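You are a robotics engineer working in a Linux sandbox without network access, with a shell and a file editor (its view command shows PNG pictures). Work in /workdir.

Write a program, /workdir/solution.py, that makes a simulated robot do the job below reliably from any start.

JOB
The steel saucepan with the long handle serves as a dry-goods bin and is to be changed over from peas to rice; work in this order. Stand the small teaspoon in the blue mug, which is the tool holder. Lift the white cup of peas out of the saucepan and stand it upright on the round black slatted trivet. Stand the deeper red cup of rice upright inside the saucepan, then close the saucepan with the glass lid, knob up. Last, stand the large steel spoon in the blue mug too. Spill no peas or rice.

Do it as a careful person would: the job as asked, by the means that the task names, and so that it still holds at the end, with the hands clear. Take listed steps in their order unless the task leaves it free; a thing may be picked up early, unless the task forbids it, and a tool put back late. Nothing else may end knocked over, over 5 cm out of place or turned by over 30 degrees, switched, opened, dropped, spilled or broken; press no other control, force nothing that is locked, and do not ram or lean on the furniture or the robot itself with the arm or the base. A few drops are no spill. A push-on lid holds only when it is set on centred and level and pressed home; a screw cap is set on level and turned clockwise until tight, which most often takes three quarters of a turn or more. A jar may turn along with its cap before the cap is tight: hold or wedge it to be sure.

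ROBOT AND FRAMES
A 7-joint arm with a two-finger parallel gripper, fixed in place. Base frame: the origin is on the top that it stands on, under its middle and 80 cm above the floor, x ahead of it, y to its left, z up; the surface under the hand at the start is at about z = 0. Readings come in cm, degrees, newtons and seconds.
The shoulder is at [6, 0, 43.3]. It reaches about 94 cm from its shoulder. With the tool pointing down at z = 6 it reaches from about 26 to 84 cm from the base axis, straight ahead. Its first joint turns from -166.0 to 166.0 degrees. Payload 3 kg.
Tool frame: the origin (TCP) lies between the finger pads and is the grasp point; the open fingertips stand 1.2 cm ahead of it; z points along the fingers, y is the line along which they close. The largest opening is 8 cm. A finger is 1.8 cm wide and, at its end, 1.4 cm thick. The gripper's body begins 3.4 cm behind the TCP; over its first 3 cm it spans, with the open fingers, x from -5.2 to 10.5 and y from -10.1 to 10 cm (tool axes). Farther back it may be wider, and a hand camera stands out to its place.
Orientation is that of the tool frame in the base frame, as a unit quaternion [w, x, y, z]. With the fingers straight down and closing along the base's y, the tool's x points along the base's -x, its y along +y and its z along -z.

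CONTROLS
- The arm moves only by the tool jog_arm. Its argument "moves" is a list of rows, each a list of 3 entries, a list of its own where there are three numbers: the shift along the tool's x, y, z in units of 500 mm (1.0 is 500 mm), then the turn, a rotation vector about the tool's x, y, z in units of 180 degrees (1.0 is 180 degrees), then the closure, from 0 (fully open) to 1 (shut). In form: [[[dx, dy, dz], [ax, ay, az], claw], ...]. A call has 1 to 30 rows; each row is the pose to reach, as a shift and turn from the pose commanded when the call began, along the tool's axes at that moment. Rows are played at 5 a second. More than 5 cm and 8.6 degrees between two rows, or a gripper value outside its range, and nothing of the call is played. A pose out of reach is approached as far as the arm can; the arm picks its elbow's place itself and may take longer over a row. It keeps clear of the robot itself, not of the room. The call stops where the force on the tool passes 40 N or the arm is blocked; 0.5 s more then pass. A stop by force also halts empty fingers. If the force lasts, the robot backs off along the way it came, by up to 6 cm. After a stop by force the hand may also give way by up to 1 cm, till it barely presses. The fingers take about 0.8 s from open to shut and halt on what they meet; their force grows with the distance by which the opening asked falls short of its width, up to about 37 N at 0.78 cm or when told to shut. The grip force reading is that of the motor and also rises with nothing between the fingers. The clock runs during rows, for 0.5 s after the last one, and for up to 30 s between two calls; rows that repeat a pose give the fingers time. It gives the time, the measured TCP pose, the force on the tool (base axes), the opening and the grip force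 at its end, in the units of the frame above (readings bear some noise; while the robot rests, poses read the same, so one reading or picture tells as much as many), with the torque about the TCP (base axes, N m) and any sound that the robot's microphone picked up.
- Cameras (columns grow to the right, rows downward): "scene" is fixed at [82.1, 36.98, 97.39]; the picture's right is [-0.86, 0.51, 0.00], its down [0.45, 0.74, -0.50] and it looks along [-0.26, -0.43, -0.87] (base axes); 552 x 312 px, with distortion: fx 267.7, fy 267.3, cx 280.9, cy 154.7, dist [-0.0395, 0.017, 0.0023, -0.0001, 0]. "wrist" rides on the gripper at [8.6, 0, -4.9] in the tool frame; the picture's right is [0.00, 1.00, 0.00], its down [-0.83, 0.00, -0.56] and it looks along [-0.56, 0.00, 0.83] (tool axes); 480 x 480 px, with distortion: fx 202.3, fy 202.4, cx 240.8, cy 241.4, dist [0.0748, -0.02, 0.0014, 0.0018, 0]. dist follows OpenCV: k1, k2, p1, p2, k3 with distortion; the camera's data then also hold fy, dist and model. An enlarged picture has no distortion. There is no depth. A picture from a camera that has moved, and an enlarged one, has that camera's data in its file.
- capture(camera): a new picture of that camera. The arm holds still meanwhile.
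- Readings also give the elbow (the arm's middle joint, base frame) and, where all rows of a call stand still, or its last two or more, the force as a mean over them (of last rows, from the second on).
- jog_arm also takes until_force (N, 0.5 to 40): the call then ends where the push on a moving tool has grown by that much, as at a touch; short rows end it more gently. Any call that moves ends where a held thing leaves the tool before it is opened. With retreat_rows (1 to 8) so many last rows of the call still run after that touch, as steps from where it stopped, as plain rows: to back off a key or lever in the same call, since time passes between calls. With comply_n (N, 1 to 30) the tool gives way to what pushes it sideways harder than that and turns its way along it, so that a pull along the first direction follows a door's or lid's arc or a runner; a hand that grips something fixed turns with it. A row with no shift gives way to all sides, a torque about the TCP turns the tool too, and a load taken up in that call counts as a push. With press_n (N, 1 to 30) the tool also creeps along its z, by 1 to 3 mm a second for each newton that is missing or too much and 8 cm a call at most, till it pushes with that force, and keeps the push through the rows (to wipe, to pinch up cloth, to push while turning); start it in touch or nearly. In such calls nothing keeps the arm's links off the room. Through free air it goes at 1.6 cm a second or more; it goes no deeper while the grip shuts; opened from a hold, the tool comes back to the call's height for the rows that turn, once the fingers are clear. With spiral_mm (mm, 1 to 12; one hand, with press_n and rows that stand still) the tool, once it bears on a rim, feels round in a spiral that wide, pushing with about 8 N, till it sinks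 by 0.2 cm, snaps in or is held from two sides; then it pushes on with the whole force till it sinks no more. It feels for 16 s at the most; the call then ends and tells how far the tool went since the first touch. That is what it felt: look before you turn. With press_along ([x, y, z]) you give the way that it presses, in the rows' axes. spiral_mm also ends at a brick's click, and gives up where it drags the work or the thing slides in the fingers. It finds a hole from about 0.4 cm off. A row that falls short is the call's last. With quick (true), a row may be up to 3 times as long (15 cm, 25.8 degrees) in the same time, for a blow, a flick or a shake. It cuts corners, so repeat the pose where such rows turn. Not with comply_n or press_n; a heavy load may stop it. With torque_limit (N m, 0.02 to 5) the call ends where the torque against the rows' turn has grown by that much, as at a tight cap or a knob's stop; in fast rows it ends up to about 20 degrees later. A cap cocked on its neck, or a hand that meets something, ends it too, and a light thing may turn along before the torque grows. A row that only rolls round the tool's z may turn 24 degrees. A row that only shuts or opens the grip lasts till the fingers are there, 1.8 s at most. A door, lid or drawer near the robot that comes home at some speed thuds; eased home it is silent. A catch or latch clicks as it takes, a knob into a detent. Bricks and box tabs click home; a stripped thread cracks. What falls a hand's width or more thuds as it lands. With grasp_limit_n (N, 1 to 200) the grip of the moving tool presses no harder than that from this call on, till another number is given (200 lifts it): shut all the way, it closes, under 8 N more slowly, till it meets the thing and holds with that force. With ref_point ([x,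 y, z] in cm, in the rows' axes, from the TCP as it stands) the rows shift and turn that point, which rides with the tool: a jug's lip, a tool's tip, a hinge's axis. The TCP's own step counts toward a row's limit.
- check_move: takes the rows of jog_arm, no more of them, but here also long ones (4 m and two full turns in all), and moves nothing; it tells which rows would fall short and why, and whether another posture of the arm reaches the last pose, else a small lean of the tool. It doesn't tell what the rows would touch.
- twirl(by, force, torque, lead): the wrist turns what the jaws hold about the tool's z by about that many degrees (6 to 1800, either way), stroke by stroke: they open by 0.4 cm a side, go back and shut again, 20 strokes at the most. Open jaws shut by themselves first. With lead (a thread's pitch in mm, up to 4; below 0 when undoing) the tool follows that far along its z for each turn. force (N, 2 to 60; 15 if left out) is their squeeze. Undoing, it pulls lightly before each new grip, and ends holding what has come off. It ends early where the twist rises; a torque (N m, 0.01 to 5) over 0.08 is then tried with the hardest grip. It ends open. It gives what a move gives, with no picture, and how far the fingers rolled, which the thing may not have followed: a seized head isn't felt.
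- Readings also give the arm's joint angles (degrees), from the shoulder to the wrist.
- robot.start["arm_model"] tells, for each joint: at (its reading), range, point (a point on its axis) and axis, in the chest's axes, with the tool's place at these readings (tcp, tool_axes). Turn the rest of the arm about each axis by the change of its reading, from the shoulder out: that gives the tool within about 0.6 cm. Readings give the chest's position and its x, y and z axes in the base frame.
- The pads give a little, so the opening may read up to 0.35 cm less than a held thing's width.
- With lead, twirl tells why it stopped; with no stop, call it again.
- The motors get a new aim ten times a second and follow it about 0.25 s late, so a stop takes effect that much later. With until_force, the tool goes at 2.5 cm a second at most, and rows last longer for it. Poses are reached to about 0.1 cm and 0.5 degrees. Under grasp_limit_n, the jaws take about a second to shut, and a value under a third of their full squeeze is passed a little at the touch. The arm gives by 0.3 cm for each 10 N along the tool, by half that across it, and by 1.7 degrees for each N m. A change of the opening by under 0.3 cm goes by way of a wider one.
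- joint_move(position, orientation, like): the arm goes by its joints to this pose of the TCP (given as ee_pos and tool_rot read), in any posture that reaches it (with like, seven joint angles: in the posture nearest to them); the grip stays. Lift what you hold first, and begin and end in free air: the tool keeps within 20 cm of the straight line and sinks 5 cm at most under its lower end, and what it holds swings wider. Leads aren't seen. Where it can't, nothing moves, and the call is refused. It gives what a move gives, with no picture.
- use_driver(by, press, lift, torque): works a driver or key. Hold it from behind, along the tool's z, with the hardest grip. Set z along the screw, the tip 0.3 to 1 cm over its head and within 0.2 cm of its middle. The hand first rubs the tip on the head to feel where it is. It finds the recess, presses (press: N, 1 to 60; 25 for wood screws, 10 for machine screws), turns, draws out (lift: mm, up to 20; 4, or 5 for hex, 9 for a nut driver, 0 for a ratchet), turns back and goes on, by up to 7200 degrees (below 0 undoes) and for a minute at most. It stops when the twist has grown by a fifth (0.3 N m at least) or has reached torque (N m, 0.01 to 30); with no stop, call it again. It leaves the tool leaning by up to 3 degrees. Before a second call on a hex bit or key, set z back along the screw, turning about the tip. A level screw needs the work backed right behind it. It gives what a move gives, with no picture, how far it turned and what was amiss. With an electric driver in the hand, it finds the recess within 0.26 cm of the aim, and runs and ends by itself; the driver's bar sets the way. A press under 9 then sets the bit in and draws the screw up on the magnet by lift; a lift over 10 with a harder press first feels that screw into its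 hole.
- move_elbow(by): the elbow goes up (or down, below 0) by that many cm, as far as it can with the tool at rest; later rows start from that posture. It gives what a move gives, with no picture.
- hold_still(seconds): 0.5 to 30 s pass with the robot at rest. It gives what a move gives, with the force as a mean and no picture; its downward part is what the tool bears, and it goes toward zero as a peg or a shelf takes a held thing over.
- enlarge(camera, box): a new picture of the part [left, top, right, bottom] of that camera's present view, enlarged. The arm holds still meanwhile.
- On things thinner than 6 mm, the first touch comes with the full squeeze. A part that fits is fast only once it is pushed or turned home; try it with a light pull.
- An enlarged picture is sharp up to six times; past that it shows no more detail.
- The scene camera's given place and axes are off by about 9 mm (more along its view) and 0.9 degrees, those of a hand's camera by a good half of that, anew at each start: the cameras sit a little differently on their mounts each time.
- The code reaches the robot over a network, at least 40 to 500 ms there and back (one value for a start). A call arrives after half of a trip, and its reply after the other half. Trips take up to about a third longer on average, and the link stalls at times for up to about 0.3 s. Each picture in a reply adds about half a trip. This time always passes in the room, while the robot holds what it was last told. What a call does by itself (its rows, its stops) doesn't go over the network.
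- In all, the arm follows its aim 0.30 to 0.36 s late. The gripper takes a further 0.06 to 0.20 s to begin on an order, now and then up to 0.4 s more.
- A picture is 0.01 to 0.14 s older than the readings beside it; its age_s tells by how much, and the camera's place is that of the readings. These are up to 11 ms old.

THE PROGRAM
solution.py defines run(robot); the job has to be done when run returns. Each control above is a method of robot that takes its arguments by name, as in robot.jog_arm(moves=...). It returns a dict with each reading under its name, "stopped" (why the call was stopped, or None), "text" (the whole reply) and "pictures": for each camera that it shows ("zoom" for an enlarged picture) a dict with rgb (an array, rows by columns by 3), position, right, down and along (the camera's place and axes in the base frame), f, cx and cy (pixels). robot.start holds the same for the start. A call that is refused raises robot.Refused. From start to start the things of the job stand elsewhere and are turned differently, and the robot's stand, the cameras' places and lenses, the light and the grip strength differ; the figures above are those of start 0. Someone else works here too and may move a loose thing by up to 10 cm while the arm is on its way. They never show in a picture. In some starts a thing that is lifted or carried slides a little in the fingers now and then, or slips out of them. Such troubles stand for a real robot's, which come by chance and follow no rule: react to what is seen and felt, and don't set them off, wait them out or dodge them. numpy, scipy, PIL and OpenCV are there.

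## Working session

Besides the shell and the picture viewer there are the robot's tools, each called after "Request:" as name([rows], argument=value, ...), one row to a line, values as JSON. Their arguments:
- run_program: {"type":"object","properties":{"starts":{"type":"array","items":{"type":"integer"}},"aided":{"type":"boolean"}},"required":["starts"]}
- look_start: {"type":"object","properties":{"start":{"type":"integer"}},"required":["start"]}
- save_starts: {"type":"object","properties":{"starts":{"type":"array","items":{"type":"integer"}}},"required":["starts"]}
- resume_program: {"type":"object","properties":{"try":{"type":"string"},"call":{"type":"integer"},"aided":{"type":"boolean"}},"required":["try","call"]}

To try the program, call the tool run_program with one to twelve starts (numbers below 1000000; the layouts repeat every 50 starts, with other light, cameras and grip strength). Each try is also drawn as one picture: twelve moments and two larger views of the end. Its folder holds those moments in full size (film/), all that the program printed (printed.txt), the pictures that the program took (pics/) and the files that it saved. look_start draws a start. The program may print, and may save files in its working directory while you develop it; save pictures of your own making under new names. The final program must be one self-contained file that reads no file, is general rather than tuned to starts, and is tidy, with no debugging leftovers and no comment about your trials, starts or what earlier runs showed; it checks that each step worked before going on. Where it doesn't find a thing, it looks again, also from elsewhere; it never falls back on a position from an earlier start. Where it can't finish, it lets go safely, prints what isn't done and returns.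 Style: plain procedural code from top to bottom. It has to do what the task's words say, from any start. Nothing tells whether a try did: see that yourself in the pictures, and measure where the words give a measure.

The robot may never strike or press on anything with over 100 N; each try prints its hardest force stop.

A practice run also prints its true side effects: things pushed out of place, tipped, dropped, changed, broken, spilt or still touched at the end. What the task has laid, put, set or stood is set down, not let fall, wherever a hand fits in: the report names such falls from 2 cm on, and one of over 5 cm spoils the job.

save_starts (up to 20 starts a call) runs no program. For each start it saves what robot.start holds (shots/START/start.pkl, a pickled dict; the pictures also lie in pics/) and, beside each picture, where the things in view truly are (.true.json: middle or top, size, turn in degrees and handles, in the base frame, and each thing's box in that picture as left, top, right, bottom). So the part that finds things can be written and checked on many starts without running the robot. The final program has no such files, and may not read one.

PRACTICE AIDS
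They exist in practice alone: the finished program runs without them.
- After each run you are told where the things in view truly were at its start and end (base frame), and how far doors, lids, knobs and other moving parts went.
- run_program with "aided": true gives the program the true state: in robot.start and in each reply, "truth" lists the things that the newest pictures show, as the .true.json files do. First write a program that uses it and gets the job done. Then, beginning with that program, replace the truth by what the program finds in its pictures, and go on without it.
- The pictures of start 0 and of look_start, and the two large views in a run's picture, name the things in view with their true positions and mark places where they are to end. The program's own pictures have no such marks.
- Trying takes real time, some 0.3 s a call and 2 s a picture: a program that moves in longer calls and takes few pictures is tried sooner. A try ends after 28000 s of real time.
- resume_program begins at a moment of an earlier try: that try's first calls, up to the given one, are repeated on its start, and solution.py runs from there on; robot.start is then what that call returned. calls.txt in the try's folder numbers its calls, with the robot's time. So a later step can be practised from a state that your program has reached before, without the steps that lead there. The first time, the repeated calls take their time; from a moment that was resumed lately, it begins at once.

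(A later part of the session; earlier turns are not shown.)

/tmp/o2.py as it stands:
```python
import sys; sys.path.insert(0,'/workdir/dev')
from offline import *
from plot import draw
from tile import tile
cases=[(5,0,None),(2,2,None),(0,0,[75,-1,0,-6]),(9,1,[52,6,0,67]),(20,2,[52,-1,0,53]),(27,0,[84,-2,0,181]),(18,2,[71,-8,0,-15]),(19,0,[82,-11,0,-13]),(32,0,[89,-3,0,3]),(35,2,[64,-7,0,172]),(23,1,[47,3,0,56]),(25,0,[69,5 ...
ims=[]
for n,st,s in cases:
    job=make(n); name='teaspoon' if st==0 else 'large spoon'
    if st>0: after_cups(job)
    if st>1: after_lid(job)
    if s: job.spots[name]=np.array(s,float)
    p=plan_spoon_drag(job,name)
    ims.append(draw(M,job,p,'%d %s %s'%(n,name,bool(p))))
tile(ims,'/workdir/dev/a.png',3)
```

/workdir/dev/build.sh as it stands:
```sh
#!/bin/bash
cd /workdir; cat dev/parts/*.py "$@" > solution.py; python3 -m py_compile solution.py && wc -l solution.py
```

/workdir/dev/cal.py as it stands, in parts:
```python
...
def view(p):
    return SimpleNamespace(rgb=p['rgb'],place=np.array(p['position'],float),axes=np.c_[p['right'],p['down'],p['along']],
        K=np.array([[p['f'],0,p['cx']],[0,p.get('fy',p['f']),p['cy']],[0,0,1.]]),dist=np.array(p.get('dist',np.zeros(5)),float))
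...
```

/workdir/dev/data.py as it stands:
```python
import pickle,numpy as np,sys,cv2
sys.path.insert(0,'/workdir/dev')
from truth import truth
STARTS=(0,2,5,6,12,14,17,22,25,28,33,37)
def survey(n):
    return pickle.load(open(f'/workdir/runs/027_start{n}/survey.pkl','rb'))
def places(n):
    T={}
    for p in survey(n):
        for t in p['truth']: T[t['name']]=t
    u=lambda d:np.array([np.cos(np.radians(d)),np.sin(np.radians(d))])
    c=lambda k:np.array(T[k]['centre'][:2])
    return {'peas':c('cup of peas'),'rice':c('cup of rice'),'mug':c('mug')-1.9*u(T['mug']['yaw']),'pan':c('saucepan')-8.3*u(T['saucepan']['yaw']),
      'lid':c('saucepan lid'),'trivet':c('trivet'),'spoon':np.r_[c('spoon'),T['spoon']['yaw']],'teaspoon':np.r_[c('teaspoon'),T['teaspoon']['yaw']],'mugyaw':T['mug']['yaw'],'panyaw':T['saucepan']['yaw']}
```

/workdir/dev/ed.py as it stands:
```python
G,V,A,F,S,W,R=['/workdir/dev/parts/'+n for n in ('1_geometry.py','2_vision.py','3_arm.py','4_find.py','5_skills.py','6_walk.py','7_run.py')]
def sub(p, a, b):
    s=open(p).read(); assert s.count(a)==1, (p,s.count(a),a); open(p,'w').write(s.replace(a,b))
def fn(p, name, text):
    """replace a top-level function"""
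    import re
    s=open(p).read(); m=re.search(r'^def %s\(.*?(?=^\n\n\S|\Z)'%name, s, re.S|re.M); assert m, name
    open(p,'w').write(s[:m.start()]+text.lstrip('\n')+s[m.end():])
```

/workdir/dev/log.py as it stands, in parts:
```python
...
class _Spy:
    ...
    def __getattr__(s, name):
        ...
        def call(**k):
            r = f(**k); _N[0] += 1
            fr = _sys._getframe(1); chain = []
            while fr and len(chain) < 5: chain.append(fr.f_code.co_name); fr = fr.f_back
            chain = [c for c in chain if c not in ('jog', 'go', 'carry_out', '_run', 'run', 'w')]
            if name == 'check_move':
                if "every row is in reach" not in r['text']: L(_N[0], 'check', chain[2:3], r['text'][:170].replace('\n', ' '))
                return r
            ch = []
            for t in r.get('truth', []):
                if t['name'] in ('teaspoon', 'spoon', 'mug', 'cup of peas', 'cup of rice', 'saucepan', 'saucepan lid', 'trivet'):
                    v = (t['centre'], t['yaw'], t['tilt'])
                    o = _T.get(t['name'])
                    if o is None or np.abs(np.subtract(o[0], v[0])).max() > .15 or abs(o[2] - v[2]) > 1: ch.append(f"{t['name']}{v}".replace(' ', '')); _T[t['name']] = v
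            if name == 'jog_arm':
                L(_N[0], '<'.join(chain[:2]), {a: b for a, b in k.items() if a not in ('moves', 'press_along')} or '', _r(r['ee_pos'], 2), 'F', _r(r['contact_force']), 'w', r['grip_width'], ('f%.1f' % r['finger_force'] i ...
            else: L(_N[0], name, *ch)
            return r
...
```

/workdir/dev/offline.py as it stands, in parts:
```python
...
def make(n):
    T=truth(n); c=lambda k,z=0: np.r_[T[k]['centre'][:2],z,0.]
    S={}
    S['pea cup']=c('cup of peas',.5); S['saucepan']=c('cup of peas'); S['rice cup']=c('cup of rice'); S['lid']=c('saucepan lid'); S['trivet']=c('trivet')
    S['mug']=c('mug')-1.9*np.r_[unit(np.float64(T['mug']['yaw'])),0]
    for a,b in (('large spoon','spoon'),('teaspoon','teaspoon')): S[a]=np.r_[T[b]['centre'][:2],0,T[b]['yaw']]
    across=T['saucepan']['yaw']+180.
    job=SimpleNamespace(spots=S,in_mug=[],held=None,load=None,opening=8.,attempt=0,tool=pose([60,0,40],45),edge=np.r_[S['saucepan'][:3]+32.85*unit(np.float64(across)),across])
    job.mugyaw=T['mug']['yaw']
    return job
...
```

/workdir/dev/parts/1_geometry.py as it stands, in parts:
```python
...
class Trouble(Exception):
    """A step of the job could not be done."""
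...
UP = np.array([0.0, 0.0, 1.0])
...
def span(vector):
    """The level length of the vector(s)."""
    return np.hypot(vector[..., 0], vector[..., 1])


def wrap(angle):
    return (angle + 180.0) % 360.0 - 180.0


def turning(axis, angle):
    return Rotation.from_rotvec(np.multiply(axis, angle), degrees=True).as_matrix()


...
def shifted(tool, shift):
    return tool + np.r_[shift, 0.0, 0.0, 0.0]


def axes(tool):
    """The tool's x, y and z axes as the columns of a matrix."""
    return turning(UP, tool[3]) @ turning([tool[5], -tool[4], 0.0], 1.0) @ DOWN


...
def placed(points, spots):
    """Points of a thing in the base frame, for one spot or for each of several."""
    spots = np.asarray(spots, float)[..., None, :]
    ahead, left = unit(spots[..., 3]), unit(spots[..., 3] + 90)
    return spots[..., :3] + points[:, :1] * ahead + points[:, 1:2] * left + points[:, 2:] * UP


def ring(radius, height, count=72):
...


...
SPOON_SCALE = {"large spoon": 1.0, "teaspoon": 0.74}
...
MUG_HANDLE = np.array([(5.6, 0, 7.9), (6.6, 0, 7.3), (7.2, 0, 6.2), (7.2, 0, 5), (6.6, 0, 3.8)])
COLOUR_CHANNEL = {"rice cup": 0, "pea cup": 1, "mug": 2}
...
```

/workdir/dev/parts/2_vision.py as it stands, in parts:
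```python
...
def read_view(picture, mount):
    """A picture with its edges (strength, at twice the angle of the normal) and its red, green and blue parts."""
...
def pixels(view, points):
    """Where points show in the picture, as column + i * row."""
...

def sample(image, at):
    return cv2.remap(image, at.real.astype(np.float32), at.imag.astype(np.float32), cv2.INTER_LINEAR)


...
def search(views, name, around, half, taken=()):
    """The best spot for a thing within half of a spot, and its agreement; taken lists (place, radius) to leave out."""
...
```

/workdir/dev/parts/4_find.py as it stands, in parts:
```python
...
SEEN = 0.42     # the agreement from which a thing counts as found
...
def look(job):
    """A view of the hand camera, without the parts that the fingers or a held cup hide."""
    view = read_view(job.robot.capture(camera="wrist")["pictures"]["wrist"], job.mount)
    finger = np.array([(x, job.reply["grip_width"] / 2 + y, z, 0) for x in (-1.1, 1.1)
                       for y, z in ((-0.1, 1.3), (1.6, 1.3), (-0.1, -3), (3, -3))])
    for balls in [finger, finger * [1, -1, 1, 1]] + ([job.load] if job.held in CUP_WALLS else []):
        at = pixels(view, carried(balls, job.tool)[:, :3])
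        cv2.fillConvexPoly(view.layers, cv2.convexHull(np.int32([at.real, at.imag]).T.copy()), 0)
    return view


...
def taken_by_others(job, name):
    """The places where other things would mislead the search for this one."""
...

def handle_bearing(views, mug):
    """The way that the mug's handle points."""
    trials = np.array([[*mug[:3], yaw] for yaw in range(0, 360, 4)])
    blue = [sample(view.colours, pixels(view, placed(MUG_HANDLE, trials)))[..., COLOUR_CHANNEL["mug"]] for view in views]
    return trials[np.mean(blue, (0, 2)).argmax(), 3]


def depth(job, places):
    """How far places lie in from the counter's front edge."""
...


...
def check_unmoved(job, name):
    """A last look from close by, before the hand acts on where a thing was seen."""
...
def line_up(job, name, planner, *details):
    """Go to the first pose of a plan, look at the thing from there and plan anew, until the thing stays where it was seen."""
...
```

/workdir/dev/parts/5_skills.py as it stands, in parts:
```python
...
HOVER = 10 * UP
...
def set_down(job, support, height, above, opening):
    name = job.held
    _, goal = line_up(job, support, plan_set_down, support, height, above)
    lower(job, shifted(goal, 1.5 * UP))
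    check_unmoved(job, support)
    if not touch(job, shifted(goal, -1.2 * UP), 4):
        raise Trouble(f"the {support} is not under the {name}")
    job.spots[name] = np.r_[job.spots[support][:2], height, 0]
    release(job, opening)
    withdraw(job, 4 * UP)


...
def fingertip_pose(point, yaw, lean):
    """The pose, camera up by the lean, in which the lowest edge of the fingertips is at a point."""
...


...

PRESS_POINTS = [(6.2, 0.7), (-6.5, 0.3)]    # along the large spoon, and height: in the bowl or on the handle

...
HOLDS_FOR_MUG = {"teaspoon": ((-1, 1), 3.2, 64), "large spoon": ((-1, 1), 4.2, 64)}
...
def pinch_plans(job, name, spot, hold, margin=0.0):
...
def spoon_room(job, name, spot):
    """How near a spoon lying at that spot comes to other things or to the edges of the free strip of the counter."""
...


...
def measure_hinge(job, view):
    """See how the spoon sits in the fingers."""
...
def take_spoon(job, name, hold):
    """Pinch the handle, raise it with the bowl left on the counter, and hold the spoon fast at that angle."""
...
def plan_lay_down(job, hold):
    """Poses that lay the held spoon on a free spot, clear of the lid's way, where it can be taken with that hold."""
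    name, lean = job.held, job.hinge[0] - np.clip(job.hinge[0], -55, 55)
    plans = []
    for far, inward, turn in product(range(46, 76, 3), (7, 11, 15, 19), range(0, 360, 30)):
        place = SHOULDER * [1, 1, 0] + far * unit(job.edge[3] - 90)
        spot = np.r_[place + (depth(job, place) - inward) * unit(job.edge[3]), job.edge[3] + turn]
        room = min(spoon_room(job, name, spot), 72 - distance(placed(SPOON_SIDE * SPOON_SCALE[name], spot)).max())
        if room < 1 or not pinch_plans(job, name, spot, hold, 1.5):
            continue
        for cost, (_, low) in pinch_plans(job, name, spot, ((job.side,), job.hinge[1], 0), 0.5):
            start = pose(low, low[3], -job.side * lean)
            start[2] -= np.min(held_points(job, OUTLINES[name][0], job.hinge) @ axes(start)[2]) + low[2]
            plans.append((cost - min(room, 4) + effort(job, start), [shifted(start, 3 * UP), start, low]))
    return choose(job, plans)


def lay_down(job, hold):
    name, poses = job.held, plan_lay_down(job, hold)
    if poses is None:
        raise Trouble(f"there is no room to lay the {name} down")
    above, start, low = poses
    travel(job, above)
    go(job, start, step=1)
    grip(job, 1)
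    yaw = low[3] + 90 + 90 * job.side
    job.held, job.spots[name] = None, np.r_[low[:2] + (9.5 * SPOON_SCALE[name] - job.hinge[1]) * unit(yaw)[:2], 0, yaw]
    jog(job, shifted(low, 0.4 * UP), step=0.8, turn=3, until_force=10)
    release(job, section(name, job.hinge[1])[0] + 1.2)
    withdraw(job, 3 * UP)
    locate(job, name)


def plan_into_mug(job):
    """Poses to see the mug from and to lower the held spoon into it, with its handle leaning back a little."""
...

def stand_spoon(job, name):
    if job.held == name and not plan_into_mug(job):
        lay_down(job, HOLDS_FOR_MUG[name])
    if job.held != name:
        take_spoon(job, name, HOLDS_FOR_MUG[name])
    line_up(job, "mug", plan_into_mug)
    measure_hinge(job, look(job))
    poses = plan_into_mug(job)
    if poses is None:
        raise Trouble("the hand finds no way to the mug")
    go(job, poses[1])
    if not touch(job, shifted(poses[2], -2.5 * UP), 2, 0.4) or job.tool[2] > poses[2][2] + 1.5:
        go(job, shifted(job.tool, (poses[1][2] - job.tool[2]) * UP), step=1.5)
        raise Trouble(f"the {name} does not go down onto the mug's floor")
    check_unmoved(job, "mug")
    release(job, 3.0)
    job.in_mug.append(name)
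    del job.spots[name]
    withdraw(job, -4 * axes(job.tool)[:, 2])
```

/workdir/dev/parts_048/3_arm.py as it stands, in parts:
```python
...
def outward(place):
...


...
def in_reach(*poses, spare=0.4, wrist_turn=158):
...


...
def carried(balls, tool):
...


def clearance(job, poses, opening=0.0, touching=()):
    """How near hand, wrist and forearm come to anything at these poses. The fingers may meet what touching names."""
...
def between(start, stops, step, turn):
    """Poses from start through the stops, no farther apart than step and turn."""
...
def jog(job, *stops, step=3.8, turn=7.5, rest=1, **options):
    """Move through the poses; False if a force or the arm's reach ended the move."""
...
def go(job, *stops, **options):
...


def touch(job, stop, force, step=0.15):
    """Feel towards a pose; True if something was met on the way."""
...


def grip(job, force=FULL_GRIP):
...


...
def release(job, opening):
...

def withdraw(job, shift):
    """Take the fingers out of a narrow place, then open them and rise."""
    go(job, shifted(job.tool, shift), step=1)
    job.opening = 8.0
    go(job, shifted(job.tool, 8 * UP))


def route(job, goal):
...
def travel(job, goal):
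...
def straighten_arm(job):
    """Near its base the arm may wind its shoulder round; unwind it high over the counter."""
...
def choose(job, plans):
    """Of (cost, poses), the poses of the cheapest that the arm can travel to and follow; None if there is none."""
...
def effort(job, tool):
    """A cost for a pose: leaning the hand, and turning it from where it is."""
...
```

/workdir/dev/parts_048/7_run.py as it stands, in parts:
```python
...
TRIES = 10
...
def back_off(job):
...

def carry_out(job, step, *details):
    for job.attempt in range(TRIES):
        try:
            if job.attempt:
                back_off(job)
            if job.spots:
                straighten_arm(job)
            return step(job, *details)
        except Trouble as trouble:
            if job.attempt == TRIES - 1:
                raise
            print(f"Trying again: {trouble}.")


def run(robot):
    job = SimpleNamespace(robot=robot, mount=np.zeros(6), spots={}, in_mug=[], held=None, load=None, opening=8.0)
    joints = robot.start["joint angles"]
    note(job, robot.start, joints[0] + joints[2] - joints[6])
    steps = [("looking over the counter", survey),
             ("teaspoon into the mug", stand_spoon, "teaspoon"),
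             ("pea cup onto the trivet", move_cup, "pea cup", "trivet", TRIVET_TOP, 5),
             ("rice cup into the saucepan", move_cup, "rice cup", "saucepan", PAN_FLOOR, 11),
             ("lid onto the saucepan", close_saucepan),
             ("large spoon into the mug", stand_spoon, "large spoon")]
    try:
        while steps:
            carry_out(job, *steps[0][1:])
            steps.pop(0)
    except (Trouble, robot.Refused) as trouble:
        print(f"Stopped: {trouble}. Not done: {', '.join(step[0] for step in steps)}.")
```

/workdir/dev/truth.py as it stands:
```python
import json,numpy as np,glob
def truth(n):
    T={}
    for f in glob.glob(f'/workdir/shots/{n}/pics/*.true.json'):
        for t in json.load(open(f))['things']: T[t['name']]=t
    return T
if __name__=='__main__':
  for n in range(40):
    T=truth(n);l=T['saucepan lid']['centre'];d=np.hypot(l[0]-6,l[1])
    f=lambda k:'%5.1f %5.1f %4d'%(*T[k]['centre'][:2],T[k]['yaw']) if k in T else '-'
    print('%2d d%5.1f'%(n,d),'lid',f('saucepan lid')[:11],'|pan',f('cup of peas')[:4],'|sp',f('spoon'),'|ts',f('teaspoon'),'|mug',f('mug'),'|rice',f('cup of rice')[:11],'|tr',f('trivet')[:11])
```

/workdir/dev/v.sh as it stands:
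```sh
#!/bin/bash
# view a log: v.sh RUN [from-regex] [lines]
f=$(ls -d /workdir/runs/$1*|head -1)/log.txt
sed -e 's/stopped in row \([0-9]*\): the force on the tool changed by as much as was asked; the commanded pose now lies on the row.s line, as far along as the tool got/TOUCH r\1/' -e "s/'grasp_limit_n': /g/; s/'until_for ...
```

```bash
cd /workdir; cat > /tmp/e.py <<'E'
import sys; sys.path.insert(0,'dev')
from ed import *
sub(V, '''def sample(image, at):''', '''def blank_out(view, image, points):
    """Clear the part of one of a view's images that a body with these corners covers."""
    at = pixels(view, points)
    cv2.fillConvexPoly(image, cv2.convexHull(np.int32([at.real, at.imag]).T.copy()), 0)
    return image


def sample(image, at):''')
sub(F, '''        at = pixels(view, carried(balls, job.tool)[:, :3])
        cv2.fillConvexPoly(view.layers, cv2.convexHull(np.int32([at.real, at.imag]).T.copy()), 0)
''', '''        blank_out(view, view.layers, carried(balls, job.tool)[:, :3])
''')
fn(F, 'handle_bearing', '''
def handle_bearing(views, mug):
    """The way that the mug's handle points."""
    trials = np.array([[*mug[:3], yaw] for yaw in range(0, 360, 4)])
    body = placed(np.vstack([ring(4.4, 0), ring(4.4, 9.5)]), mug)
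    blue = [sample(blank_out(view, view.colours.copy(), body), pixels(view, placed(MUG_HANDLE, trials))) for view in views]
    return trials[np.mean(blue, (0, 2))[:, COLOUR_CHANNEL["mug"]].argmax(), 3]
''')
E
python3 /tmp/e.py
cat > /tmp/o4.py <<'E'
import sys; sys.path.insert(0,'/workdir/dev')
from offline import *
from data import STARTS, survey as sv, places
import pickle
D={**pickle.load(open('/workdir/dev/mounts0.pkl','rb')),**pickle.load(open('/workdir/dev/mounts1.pkl','rb'))}
for n in STARTS:
    mount,spots=D[n]; L=places(n); mug=spots['mug']
    views=[read_view(p,mount) for p in sv(n)]
    trials = np.array([[*mug[:3], yaw] for yaw in range(0, 360, 4)])
    body = placed(np.vstack([ring(4.4, 0), ring(4.4, 9.5)]), mug)
    blue = np.array([sample(blank_out(view, view.colours.copy(), body), pixels(view, placed(MUG_HANDLE, trials)))[...,2] for view in views])
    far=abs(wrap(trials[:,3]-L['mugyaw']))>25
    r=blue.mean((0,2))
    print(n,' | %4.0f %.2f %.2f'%(wrap(trials[r.argmax(),3]-L['mugyaw']),r.max(),r[far].max()), wrap(handle_bearing(views,mug)-L['mugyaw']))
E
python3 /tmp/o4.py
```

```text
0  |    0 0.57 0.05 0.0
2  |   -2 0.37 0.07 -2.0
5  |    2 0.44 0.06 2.0
6  |   -1 0.43 0.00 -1.0
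12  |    1 0.55 0.07 1.0
14  |    0 0.42 0.07 0.0
17  |    1 0.73 0.03 1.0
22  |   -2 0.38 0.04 -2.0
25  |   -2 0.61 0.07 -2.0
28  |   -1 0.49 0.07 -1.0
33  |   -1 0.61 0.04 -1.0
37  |    0 0.31 0.06 0.0
```

```bash
cd /workdir; cat > /tmp/e.py <<'E'
import sys; sys.path.insert(0,'dev')
from ed import *
sub(S, 'PRESS_POINTS = [(6.2, 0.7), (-6.5, 0.3)]    # along the large spoon, and height: in the bowl or on the handle',
 'PRESS_POINTS = np.array([(6.2, 0, 1.4), (-6.5, 0, 0.3), (-2, 0, 1.0)])    # on the large spoon: bowl, handle, neck')
fn(S, 'plan_spoon_drag', '''
def slid(spot, point, slide):
    """A spot or a pose after a turn about a point and a shift; the slide is [x, y, z, turn]."""
    return np.r_[point + slide[:3] + turning(UP, slide[3]) @ (spot[:3] - point), spot[3] + slide[3], spot[4:]]


def plan_spoon_drag(job, name):
    """The shortest slide that brings a spoon to where its handle can be pinched."""
    spot, slides = job.spots[name], []
    for rank, point in enumerate(placed(PRESS_POINTS * SPOON_SCALE[name], spot)):
        starts = [fingertip_pose(point, outward(point) + yaw, lean)
                  for yaw, lean in product(range(-105, 196, 15), (0, -18, 20, 32, 42))]
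        starts = [tool for tool in starts if in_reach(tool) and clearance(job, [tool], 0, [name]) > 0.5]
        if starts and depth(job, point) > 0.8:
            for ahead, left, turn in product(range(-26, 15, 2), range(-14, 15, 2), range(-90, 91, 30)):
                slide = np.r_[turning(UP, outward(spot)) @ [ahead, left, 0], turn]
                slides.append((span(slide) + abs(turn) / 4 + 4 * rank, point, slide, starts))
    slides.sort(key=lambda slide: slide[0])
    least = min(0.6, spoon_room(job, name, spot) - 0.2)
    for margin, (_, point, slide, starts) in product((1.5, 0.5), slides):
        goal = slid(spot, point, slide)
        if (spoon_room(job, name, goal) > margin / 2 and pinch_plans(job, name, goal, HOLDS_FOR_MUG[name], margin)
                and all(spoon_room(job, name, slid(spot, point, part * slide)) > least for part in np.arange(0.1, 1, 0.1))):
            plans = []
            for start in starts:
                end = slid(start, point, slide)
                room = clearance(job, [start] + between(start, [end], 3, 15), 0, [name]) if in_reach(end) else 0
                if room > 0.5:
                    plans.append((effort(job, start) - min(room, 2), [shifted(start, HOVER), start, end]))
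            poses = choose(job, plans)
            if poses:
                return poses
    return None
''')
sub('/workdir/dev/offline.py', "    job.mugyaw=", "    S['mug'][3]=T['mug']['yaw']; job.mugyaw=")
E
python3 /tmp/e.py; time python3 /tmp/o2.py
```

```text
real	0m23.939s
user	0m24.046s
sys	0m0.080s
```

View /workdir/dev/a.png

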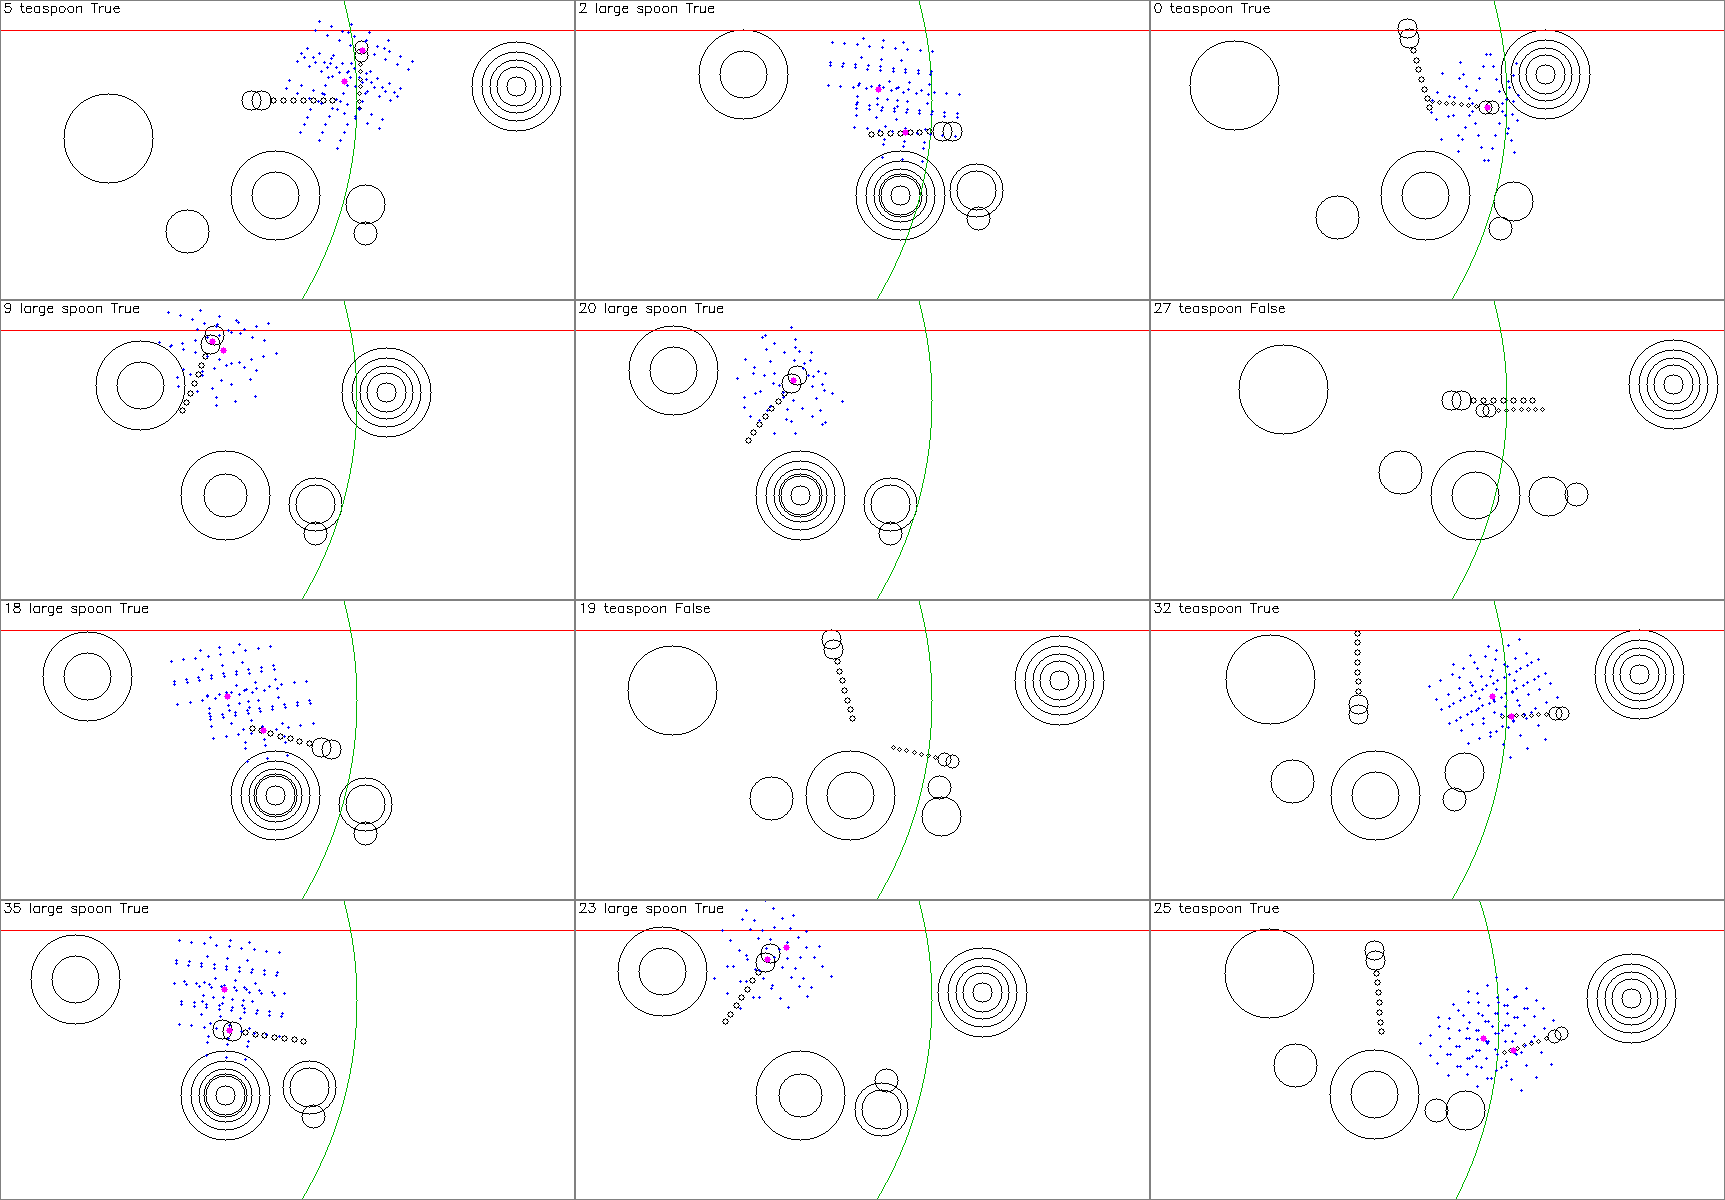

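```bash
cd /workdir; cat > /tmp/e.py <<'E'
import sys; sys.path.insert(0,'dev')
from ed import *
sub(S, 'abs(turn) / 4 + 4 * rank', 'abs(turn) / 2.5 + 4 * rank')
sub(S, 'np.clip(job.hinge[0], -55, 55)', 'np.clip(job.hinge[0], -50, 50)')
sub(S, '''    go(job, start, step=1)
    grip(job, 1)
''', '''    touch(job, start, 4, 0.5)
    grip(job, 1)
''')
fn(S, 'stand_spoon', '''
def stand_spoon(job, name):
    if job.held and (job.attempt % 3 == 2 or not plan_into_mug(job)):
        lay_down(job, HOLDS_FOR_MUG[name])
    if not job.held:
        take_spoon(job, name, HOLDS_FOR_MUG[name])
    line_up(job, "mug", plan_into_mug)
    measure_hinge(job, look(job))
    poses = plan_into_mug(job)
    if poses is None:
        raise Trouble("the hand finds no way to the mug")
    go(job, poses[1])
    if not touch(job, shifted(poses[2], -1.5 * UP), 2, 0.4) or job.tool[2] > poses[2][2] + 1.5:
        go(job, shifted(job.tool, (poses[1][2] - job.tool[2]) * UP), step=1.5)
        raise Trouble(f"the {name} does not go down onto the mug's floor")
    check_unmoved(job, "mug")
    release(job, 3.0)
    withdraw(job, -4 * axes(job.tool)[:, 2])
    job.spots[name], score = search([look(job)], name, job.spots["mug"], 16, taken_by_others(job, name))
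    if score > SEEN + 0.13:
        raise Trouble(f"the {name} has fallen beside the mug")
    job.in_mug.append(name)
    del job.spots[name]
''')
fn(A, 'withdraw', '''
def withdraw(job, shift):
    """Take the fingers out of a narrow place, then open them and rise."""
    jog(job, shifted(job.tool, shift), step=1)
    job.opening = 8.0
    jog(job, shifted(job.tool, 8 * UP))
''')
sub(R, '''def carry_out(''', '''def let_go(job):
    """Put down what the hand holds, and take the hand clear."""
    back_off(job)
    if job.held in SPOON_SCALE:
        lay_down(job, HOLDS_FOR_MUG[job.held])
    elif job.held:
        travel(job, shifted(job.grasp[0], 3 * UP))
        touch(job, shifted(job.grasp[0], -1.2 * UP), 4)
        release(job, job.reply["grip_width"] + 2)
        withdraw(job, 4 * UP)


def carry_out(''')
fn(R, 'carry_out', '''
def carry_out(job, step, *details):
    """Try a step until it has worked; False if it never does."""
    for job.attempt in range(TRIES):
        try:
            if job.attempt:
                back_off(job)
            if job.spots:
                straighten_arm(job)
            step(job, *details)
            return True
        except (Trouble, job.robot.Refused) as trouble:
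            print(f"Trouble: {trouble}.")
    return False
''')
sub(R, '''    try:
        while steps:
            carry_out(job, *steps[0][1:])
            steps.pop(0)
    except (Trouble, robot.Refused) as trouble:
        print(f"Stopped: {trouble}. Not done: {', '.join(step[0] for step in steps)}.")
''', '''    while steps and carry_out(job, *steps[0][1:]):
        steps.pop(0)
    if steps:
        carry_out(job, let_go)
        print(f"Not done: {', '.join(step[0] for step in steps)}.")
''')
E
python3 /tmp/e.py; dev/build.sh dev/log.py
```

```text
1249 solution.py
```

Request:
run_program(starts=[0,1,19,31], aided=true)

```text
start 0: the program ran to its end; ended at 113 s after 44 calls; force stops 0; side effects: none; picture: runs/049_start0/film.png
truly, at the start (base frame, cm): teaspoon middle [70.4, -6.0, 0.7], turned -3.0 degrees; mug middle [83.8, -22.1, 4.8], turned -116.0 degrees; cup of peas middle [67.0, -19.0, 4.3], turned 180.0 degrees; trivet middle [28.8, 2.9, 0.9], turned -37.0 degrees; cup of rice middle [49.4, -23.4, 4.3], turned -65.0 degrees; saucepan middle [67.0, -27.3, 4.9], turned -90.0 degrees; saucepan lid middle [91.0, 5.1, 2.9], turned 97.0 degrees; spoon middle [65.5, 7.0, 0.9], turned 106.0 degrees; quail egg middle [29.7, -42.7, 18.5], turned -31.0 degrees; quail egg middle [26.8, -45.9, 20.0], turned 25.0 degrees; quail egg middle [27.2, -40.8, 18.1], turned -32.0 degrees; quail egg middle [29.0, -46.0, 18.0], turned -51.0 degrees; quail egg middle [27.1, -43.7, 17.5], turned -151.0 degrees; aluminium pot middle [25.0, -41.5, 18.4], turned -180.0 degrees; quail egg middle [24.6, -44.5, 19.0], turned -111.0 degrees; quail egg middle [24.4, -41.9, 17.7], turned 29.0 degrees
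truly, at the end (base frame, cm): teaspoon middle [56.3, -5.0, 0.7], turned -2.0 degrees; mug middle [83.8, -22.1, 4.8], turned -116.0 degrees; cup of peas middle [67.0, -19.0, 4.3], turned 180.0 degrees; trivet middle [28.8, 2.9, 0.9], turned -37.0 degrees; cup of rice middle [49.4, -23.4, 4.3], turned -65.0 degrees; saucepan middle [67.0, -27.3, 4.9], turned -90.0 degrees; saucepan lid middle [91.0, 5.1, 2.9], turned 97.0 degrees; spoon middle [65.5, 7.0, 0.9], turned 106.0 degrees
truly, parts that move: left burner knob turns from 0 (shut) to 160 (open) degrees: 0 at the start, 0 to 0 on the way, 0 at the end; right pot cupboard door turns from 0 (shut) to 108 (open) degrees: 0 at the start, 0 to 0 on the way, 0 at the end
Trouble: the hand finds no way to the teaspoon.
Trouble: the hand finds no way to the teaspoon.
Trouble: the hand finds no way to the teaspoon.
Trouble: the hand finds no way to the teaspoon.
Trouble: the hand finds no way to the teaspoon.
Trouble: the hand finds no way to the teaspoon.
Trouble: the hand finds no way to the teaspoon.
Trouble: the hand finds no way to the teaspoon.
Trouble: the hand finds no way to the teaspoon.
Trouble: the hand finds no way to the teaspoon.
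Not done: teaspoon into the mug, pea cup onto the trivet, rice cup into the saucepan, lid onto the saucepan, large spoon into the mug.

start 1: the program ran to its end; ended at 392 s after 183 calls; force stops 0; side effects: none; picture: runs/049_start1/film.png
truly, at the start (base frame, cm): teaspoon middle [76.0, 4.2, 0.7], turned -95.0 degrees; mug middle [75.0, -22.8, 4.8], turned -90.0 degrees; cup of peas middle [57.0, -19.0, 4.3], turned 180.0 degrees; trivet middle [28.5, 0.3, 0.9], turned -131.0 degrees; cup of rice middle [40.6, -30.6, 4.3], turned 171.0 degrees; saucepan middle [57.0, -27.3, 4.9], turned -90.0 degrees; saucepan lid middle [90.8, 0.3, 2.9], turned 12.0 degrees; spoon middle [59.3, 4.5, 0.9], turned 143.0 degrees; aluminium pot middle [15.0, -41.5, 18.4], turned -180.0 degrees; quail egg middle [16.8, -45.9, 20.0], turned 25.0 degrees; quail egg middle [14.6, -44.5, 19.0], turned -111.0 degrees; left burner knob middle [15.0, -18.9, 5.1], turned to 0.0 degrees (shut 0.0, open 160.0); quail egg middle [12.9, -46.3, 20.3], turned -171.0 degrees; skimmer middle [6.3, -38.5, 24.2], turned 149.0 degrees; quail egg middle [12.1, -44.4, 18.3], turned 93.0 degrees; burner cap middle [15.0, -41.5, 10.8], turned 180.0 degrees
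truly, at the end (base frame, cm): teaspoon middle [72.4, -20.2, 7.4], turned -17.0 degrees; mug middle [75.0, -22.8, 4.8], turned -90.0 degrees; cup of peas middle [28.4, 0.3, 5.6], turned 150.0 degrees; trivet middle [28.5, 0.3, 0.9], turned -131.0 degrees; cup of rice middle [56.9, -19.0, 4.8], turned -162.0 degrees; saucepan middle [57.0, -27.3, 4.9], turned -90.0 degrees; saucepan lid middle [57.1, -18.9, 12.0], turned 12.0 degrees; spoon middle [78.4, -22.4, 9.3], turned 161.0 degrees; garlic bulb middle [88.0, -21.0, 4.4], turned -160.0 degrees; mortar middle [75.0, -38.0, 4.3], turned 180.0 degrees; carrot middle [98.0, -31.0, 3.4], turned -172.0 degrees; wooden board middle [98.0, -25.0, 0.9], turned -178.0 degrees; peeled quail egg middle [88.8, -43.3, 1.7], turned 0.0 degrees; steel bowl middle [65.0, -52.0, 4.3], turned 180.0 degrees; peeled quail egg middle [88.8, -46.7, 1.7], turned -17.0 degrees; peeled quail egg middle [93.2, -43.3, 1.7], turned -162.0 degrees
truly, parts that move: left burner knob turns from 0 (shut) to 160 (open) degrees: 0 at the start, 0 to 0 on the way, 0 at the end; left pot cupboard door turns from 0 (shut) to 108 (open) degrees: 0 at the start, 0 to 0 on the way, 0 at the end; top counter unit drawer slides from 0 (shut) to 475 (open) mm: 0 at the start, 0 to 0 on the way, 0 at the end; right pot cupboard door turns from 0 (shut) to 108 (open) degrees: 0 at the start, 0 to 0 on the way, 0 at the end
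Trouble: the arm was held up (out of reach).

start 19: the program ran to its end; ended at 600 s after 327 calls; force stops 0; side effects: none; picture: runs/049_start19/film.png
truly, at the start (base frame, cm): teaspoon middle [79.7, -3.5, 0.7], turned -10.0 degrees; mug middle [85.2, -21.4, 4.8], turned 94.0 degrees; cup of peas middle [67.0, -19.0, 4.3], turned 180.0 degrees; trivet middle [31.4, 2.0, 0.9], turned -83.0 degrees; cup of rice middle [51.2, -19.7, 4.3], turned 7.0 degrees; saucepan middle [67.0, -27.3, 4.9], turned -90.0 degrees; saucepan lid middle [108.8, 4.0, 2.9], turned 136.0 degrees; spoon middle [65.2, 4.8, 0.9], turned 105.0 degrees
truly, at the end (base frame, cm): teaspoon middle [82.5, -22.3, 7.6], turned -18.0 degrees; mug middle [85.2, -21.4, 4.8], turned 94.0 degrees; cup of peas middle [31.5, 2.0, 5.6], turned 165.0 degrees; trivet middle [31.4, 2.0, 0.9], turned -83.0 degrees; cup of rice middle [66.9, -19.1, 4.8], turned 9.0 degrees; saucepan middle [67.0, -27.3, 4.9], turned -90.0 degrees; saucepan lid middle [66.9, -19.0, 12.0], turned -136.0 degrees; spoon middle [83.3, -22.5, 9.6], turned -16.0 degrees; mortar middle [85.0, -38.0, 4.3], turned 180.0 degrees; garlic bulb middle [98.0, -21.0, 4.4], turned -160.0 degrees; carrot middle [108.0, -31.0, 3.4], turned -172.0 degrees; peeled quail egg middle [98.8, -43.3, 1.7], turned 0.0 degrees; wooden board middle [108.0, -25.0, 0.9], turned -178.0 degrees; steel bowl middle [75.0, -52.0, 4.3], turned 180.0 degrees; peeled quail egg middle [98.8, -46.7, 1.7], turned -17.0 degrees; peeled quail egg middle [103.2, -43.3, 1.7], turned -162.0 degrees
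truly, parts that move: left burner knob turns from 0 (shut) to 160 (open) degrees: 0 at the start, 0 to 0 on the way, 0 at the end; left pot cupboard door turns from 0 (shut) to 108 (open) degrees: 0 at the start, 0 to 0 on the way, 0 at the end; right pot cupboard door turns from 0 (shut) to 108 (open) degrees: 0 at the start, 0 to 0 on the way, 0 at the end; top counter unit drawer slides from 0 (shut) to 475 (open) mm: 0 at the start, 0 to 0 on the way, 0 at the end

start 31: the program ran to its end; ended at 1150 s after 621 calls; force stops 0; side effects: none; picture: runs/049_start31/film.png
truly, at the start (base frame, cm): teaspoon middle [79.0, 3.0, 0.7], turned 180.0 degrees; mug middle [85.0, -22.8, 4.8], turned -90.0 degrees; cup of peas middle [67.0, -19.0, 4.3], turned 180.0 degrees; trivet middle [33.0, 1.5, 0.9], turned -75.0 degrees; cup of rice middle [49.4, -16.9, 4.3], turned 85.0 degrees; saucepan middle [67.0, -27.4, 4.9], turned -90.0 degrees; saucepan lid middle [113.5, 4.3, 2.9], turned -136.0 degrees; spoon middle [68.1, -3.6, 0.9], turned 7.0 degrees; quail egg middle [29.7, -42.7, 18.5], turned -31.0 degrees; quail egg middle [26.8, -45.9, 20.0], turned 25.0 degrees; quail egg middle [28.9, -46.0, 18.0], turned -51.0 degrees; quail egg middle [27.2, -40.8, 18.1], turned -32.0 degrees; quail egg middle [24.6, -44.6, 19.0], turned -111.0 degrees; quail egg middle [22.8, -46.3, 20.3], turned -171.0 degrees; quail egg middle [27.0, -43.7, 17.5], turned -151.0 degrees; aluminium pot middle [25.0, -41.5, 18.4], turned 180.0 degrees
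truly, at the end (base frame, cm): teaspoon middle [87.0, -21.3, 7.1], turned 165.0 degrees; mug middle [85.0, -22.8, 4.8], turned -90.0 degrees; cup of peas middle [33.1, 1.6, 5.6], turned 180.0 degrees; trivet middle [33.0, 1.5, 0.9], turned -75.0 degrees; cup of rice middle [67.1, -18.9, 4.8], turned 84.0 degrees; saucepan middle [67.0, -27.3, 4.9], turned -90.0 degrees; saucepan lid middle [66.7, -19.1, 12.0], turned -40.0 degrees; spoon middle [87.4, -22.8, 8.5], turned 164.0 degrees; garlic bulb middle [98.0, -21.0, 4.4], turned -160.0 degrees; mortar middle [85.0, -38.0, 4.3], turned 180.0 degrees; carrot middle [108.0, -31.0, 3.4], turned -172.0 degrees; wooden board middle [108.0, -25.0, 0.9], turned -178.0 degrees; peeled quail egg middle [98.8, -43.3, 1.7], turned 0.0 degrees; steel bowl middle [75.0, -52.0, 4.3], turned 180.0 degrees; peeled quail egg middle [98.8, -46.8, 1.7], turned -17.0 degrees; peeled quail egg middle [103.2, -43.3, 1.7], turned -162.0 degrees
truly, parts that move: left burner knob turns from 0 (shut) to 160 (open) degrees: 0 at the start, 0 to 0 on the way, 0 at the end; left pot cupboard door turns from 0 (shut) to 108 (open) degrees: 0 at the start, 0 to 0 on the way, 0 at the end; right pot cupboard door turns from 0 (shut) to 108 (open) degrees: 0 at the start, 0 to 0 on the way, 0 at the end; top counter unit drawer slides from 0 (shut) to 475 (open) mm: 0 at the start, 0 to 0 on the way, 0 at the end
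Trouble: the large spoon has moved.
Trouble: the large spoon slipped out of the fingers.
Trouble: the hand finds no way to the large spoon.
Trouble: the lid is beyond the reach of the spoon.
Trouble: the large spoon slipped out of the fingers.
Trouble: the hand finds no way to the large spoon.
Trouble: the large spoon does not go down onto the mug's floor.
Trouble: the large spoon does not go down onto the mug's floor.
Trouble: the large spoon does not go down onto the mug's floor.
Trouble: the large spoon slipped out of the fingers.
Trouble: the hand finds no way to the large spoon.
Trouble: the large spoon does not go down onto the mug's floor.
```

```bash
cd /workdir; dev/v.sh 049_start0 read_survey 45 230; dev/w.sh 049_start19 049_start31
```

```text
 * read_survey ([],[0.14,0.16,-0.13,0.25,-0.06,-0.44],[60.0,13.9,0.0,90.0]) 34.9s
 * plan_pinch None 0.0s
 * plan_pinch None 0.0s
 * plan_spoon_drag [[75.1,-6.1,2.5,84.8,-42.0,0.0],[61.1,-4.8,2.5,84.8,-42.0,0.0]] 7.9s
17 travel<line_up [74.96,-6.46,19.69] F [0.6,-0.6,-0.5] w 8.0 J[39,60,-47,87,-2,53,-76] 
18 travel<line_up [75.18,-6.23,12.48] F [-0.8,0.8,-0.3] w 8.0 
19 move_elbow
 * search ('teaspoon',[70.38,-5.94,0.0,-2.8],0.74) 1.7s
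 * plan_spoon_drag [[75.0,-6.0,2.5,84.9,-42.0,0.0],[61.0,-4.7,2.5,84.9,-42.0,0.0]] 3.2s
22 travel<line_up [75.06,-6.0,12.48] F [-0.1,-0.4,-0.4] w 8.0 
23 drag<take_spoon {g200} [74.98,-6.07,12.55] F [-0.4,-0.6,0.0] w 0.23 
24 lower<drag {u5} [75.09,-6.07,4.04] F [-0.3,-0.1,-1.0] w 0.23 
 * search ('teaspoon',[70.38,-5.94,0.0,-2.43],0.79) 1.5s
26 touch<drag {u2} [74.93,-5.87,2.26] F [0.1,-0.5,0.5] w 0.23 TOUCH r15 teaspoon([70.4,-5.9,0.7],-3.0,11)
27 drag<take_spoon {p4} [74.93,-5.83,2.13] F [-0.6,0.2,6.1] w 0.23 teaspoon([70.3,-5.9,0.7],-3.0,13)
28 drag<take_spoon {p4} [63.41,-4.89,2.11] F [1.5,0.1,3.1] w 0.24 teaspoon([58.8,-5.0,0.7],-3.0,13)
29 drag<take_spoon {p4} [61.0,-4.85,2.12] F [0.4,-1.0,3.4] w 0.25 teaspoon([56.4,-5.0,0.7],-2.0,13)
30 withdraw<drag [61.08,-4.77,5.1] F [-0.2,0.6,0.0] w 0.23 
31 withdraw<drag [61.12,-4.75,13.1] F [0.2,-0.4,-0.2] w 7.98 
 * search ('teaspoon',[66.08,4.84,0.0,106.57],0.52) 1.5s
 * plan_pinch None 0.0s
 * plan_pinch None 0.0s
 * plan_spoon_drag None 0.4s
33 back_off [61.0,-4.71,18.97] F [1.0,0.3,0.5] w 7.98 
34 back_off {g200} [60.88,-4.72,25.05] F [0.1,0.2,0.6] w 7.98 
 * plan_pinch None 0.0s
 * plan_pinch None 0.0s
 * plan_spoon_drag None 0.7s
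35 back_off [60.82,-4.73,31.09] F [-0.1,-0.1,-0.2] w 7.98 
36 back_off {g200} [60.82,-4.73,31.08] F [0.4,-0.4,0.0] w 7.98 
 * plan_pinch None 0.0s
 * plan_pinch None 0.0s
 * plan_spoon_drag None 0.7s
37 back_off {g200} [60.82,-4.73,31.08] F [0.1,-0.7,-0.8] w 7.98 
 * plan_pinch None 0.0s
 * plan_pinch None 0.0s
 * plan_spoon_drag None 0.6s
38 back_off {g200} [60.82,-4.73,31.08] F [0.3,0.1,-0.2] w 7.98 
 * plan_pinch None 0.0s
 * plan_pinch None 0.0s
 * plan_spoon_drag None 0.7s
39 back_off {g200} [60.82,-4.73,31.08] F [0.6,0.8,0.7] w 7.98 
 * plan_pinch None 0.0s
 * plan_pinch None 0.0s
 * plan_spoon_drag None 0.5s
== /workdir/runs/049_start19

T 15.77,0.02 w3.88 L108.8,4.0 (-50,28,-15 >106.9,0.4,0.]
T 15.75,0.27 w3.9 L107.2,0.7 (-65,28,-15 >104.4,-2.3,0.]
T 15.77,0.39 w3.86 L104.8,-2.2 (-70,18,-20 >102.7,-3.9,0.]
T 15.69,0.58 w3.87 L102.9,-3.8 (15,-28,-20 >103.5,0.2,0.]
T 15.86,0.08 w3.9 L103.7,-0.1 (-70,28,-20 >100.6,-2.7,0.]
T 15.82,-0.1 w3.89 L101.0,-2.7 (-75,18,-25 >98.8,-4.1,0.]
T 15.84,0.21 w3.86 L98.9,-4.0 (15,-28,-20 >99.5,0.,0.]
T 15.86,0.21 w3.89 L99.4,-0.1 (-80,28,-30 >95.9,-2.2,0.]
T 15.92,0.33 w3.89 L96.2,-2.3 L96.2,-2.4 L96.2,-2.4 L87.4,0.3 L87.4,0.2 L87.4,0.2 L66.9,-19.1
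== /workdir/runs/049_start31

T 15.76,-0.69 w3.87 L113.4,4.2 (-30,18,-5 >113.,1.6,0.]
T 15.77,-0.5 w3.85 L113.0,1.8 (30,-18,-5 >112.5,4.4,0.]
T 15.7,-1.0 w3.91 L112.4,4.3 None3.8s L112.5,4.3
T 15.77,-0.82 w3.86 L112.4,4.3 (-40,28,-5 >111.3,0.4,0.]
T 15.85,-0.5 w3.86 L111.5,0.6 (30,-28,-5 >110.8,4.6,0.]
T 15.83,-0.5 w3.88 L110.7,4.4 (-45,28,-10 >109.2,0.7,0.]
T 15.85,-0.56 w3.9 L109.2,1.0 (-60,28,-10 >106.7,-2.2,0.]
T 15.83,-0.44 w3.86 L107.0,-1.9 (20,-28,-15 >107.1,2.2,0.]
T 15.81,-0.44 w3.87 L106.9,2.1 (-65,28,-15 >104.1,-0.8,0.]
T 15.83,-0.37 w3.84 L104.5,-0.6 (-70,28,-20 >101.4,-3.3,0.]
T 15.76,-0.12 w3.89 L101.8,-3.0 (15,-28,-15 >102.3,1.,0.]
T 15.93,-0.44 w3.87 L102.3,0.9 (-75,28,-25 >99.,-1.5,0.]
T 15.85,-0.19 w3.88 L99.5,-1.2 (-80,28,-30 >96.,-3.2,0.]
T 15.89,-0.13 w3.87 L96.5,-3.1 L96.6,-3.2 L96.6,-3.2 L87.0,-0.4 L87.0,-0.4 L87.0,-0.4 L66.7,-19.1
```

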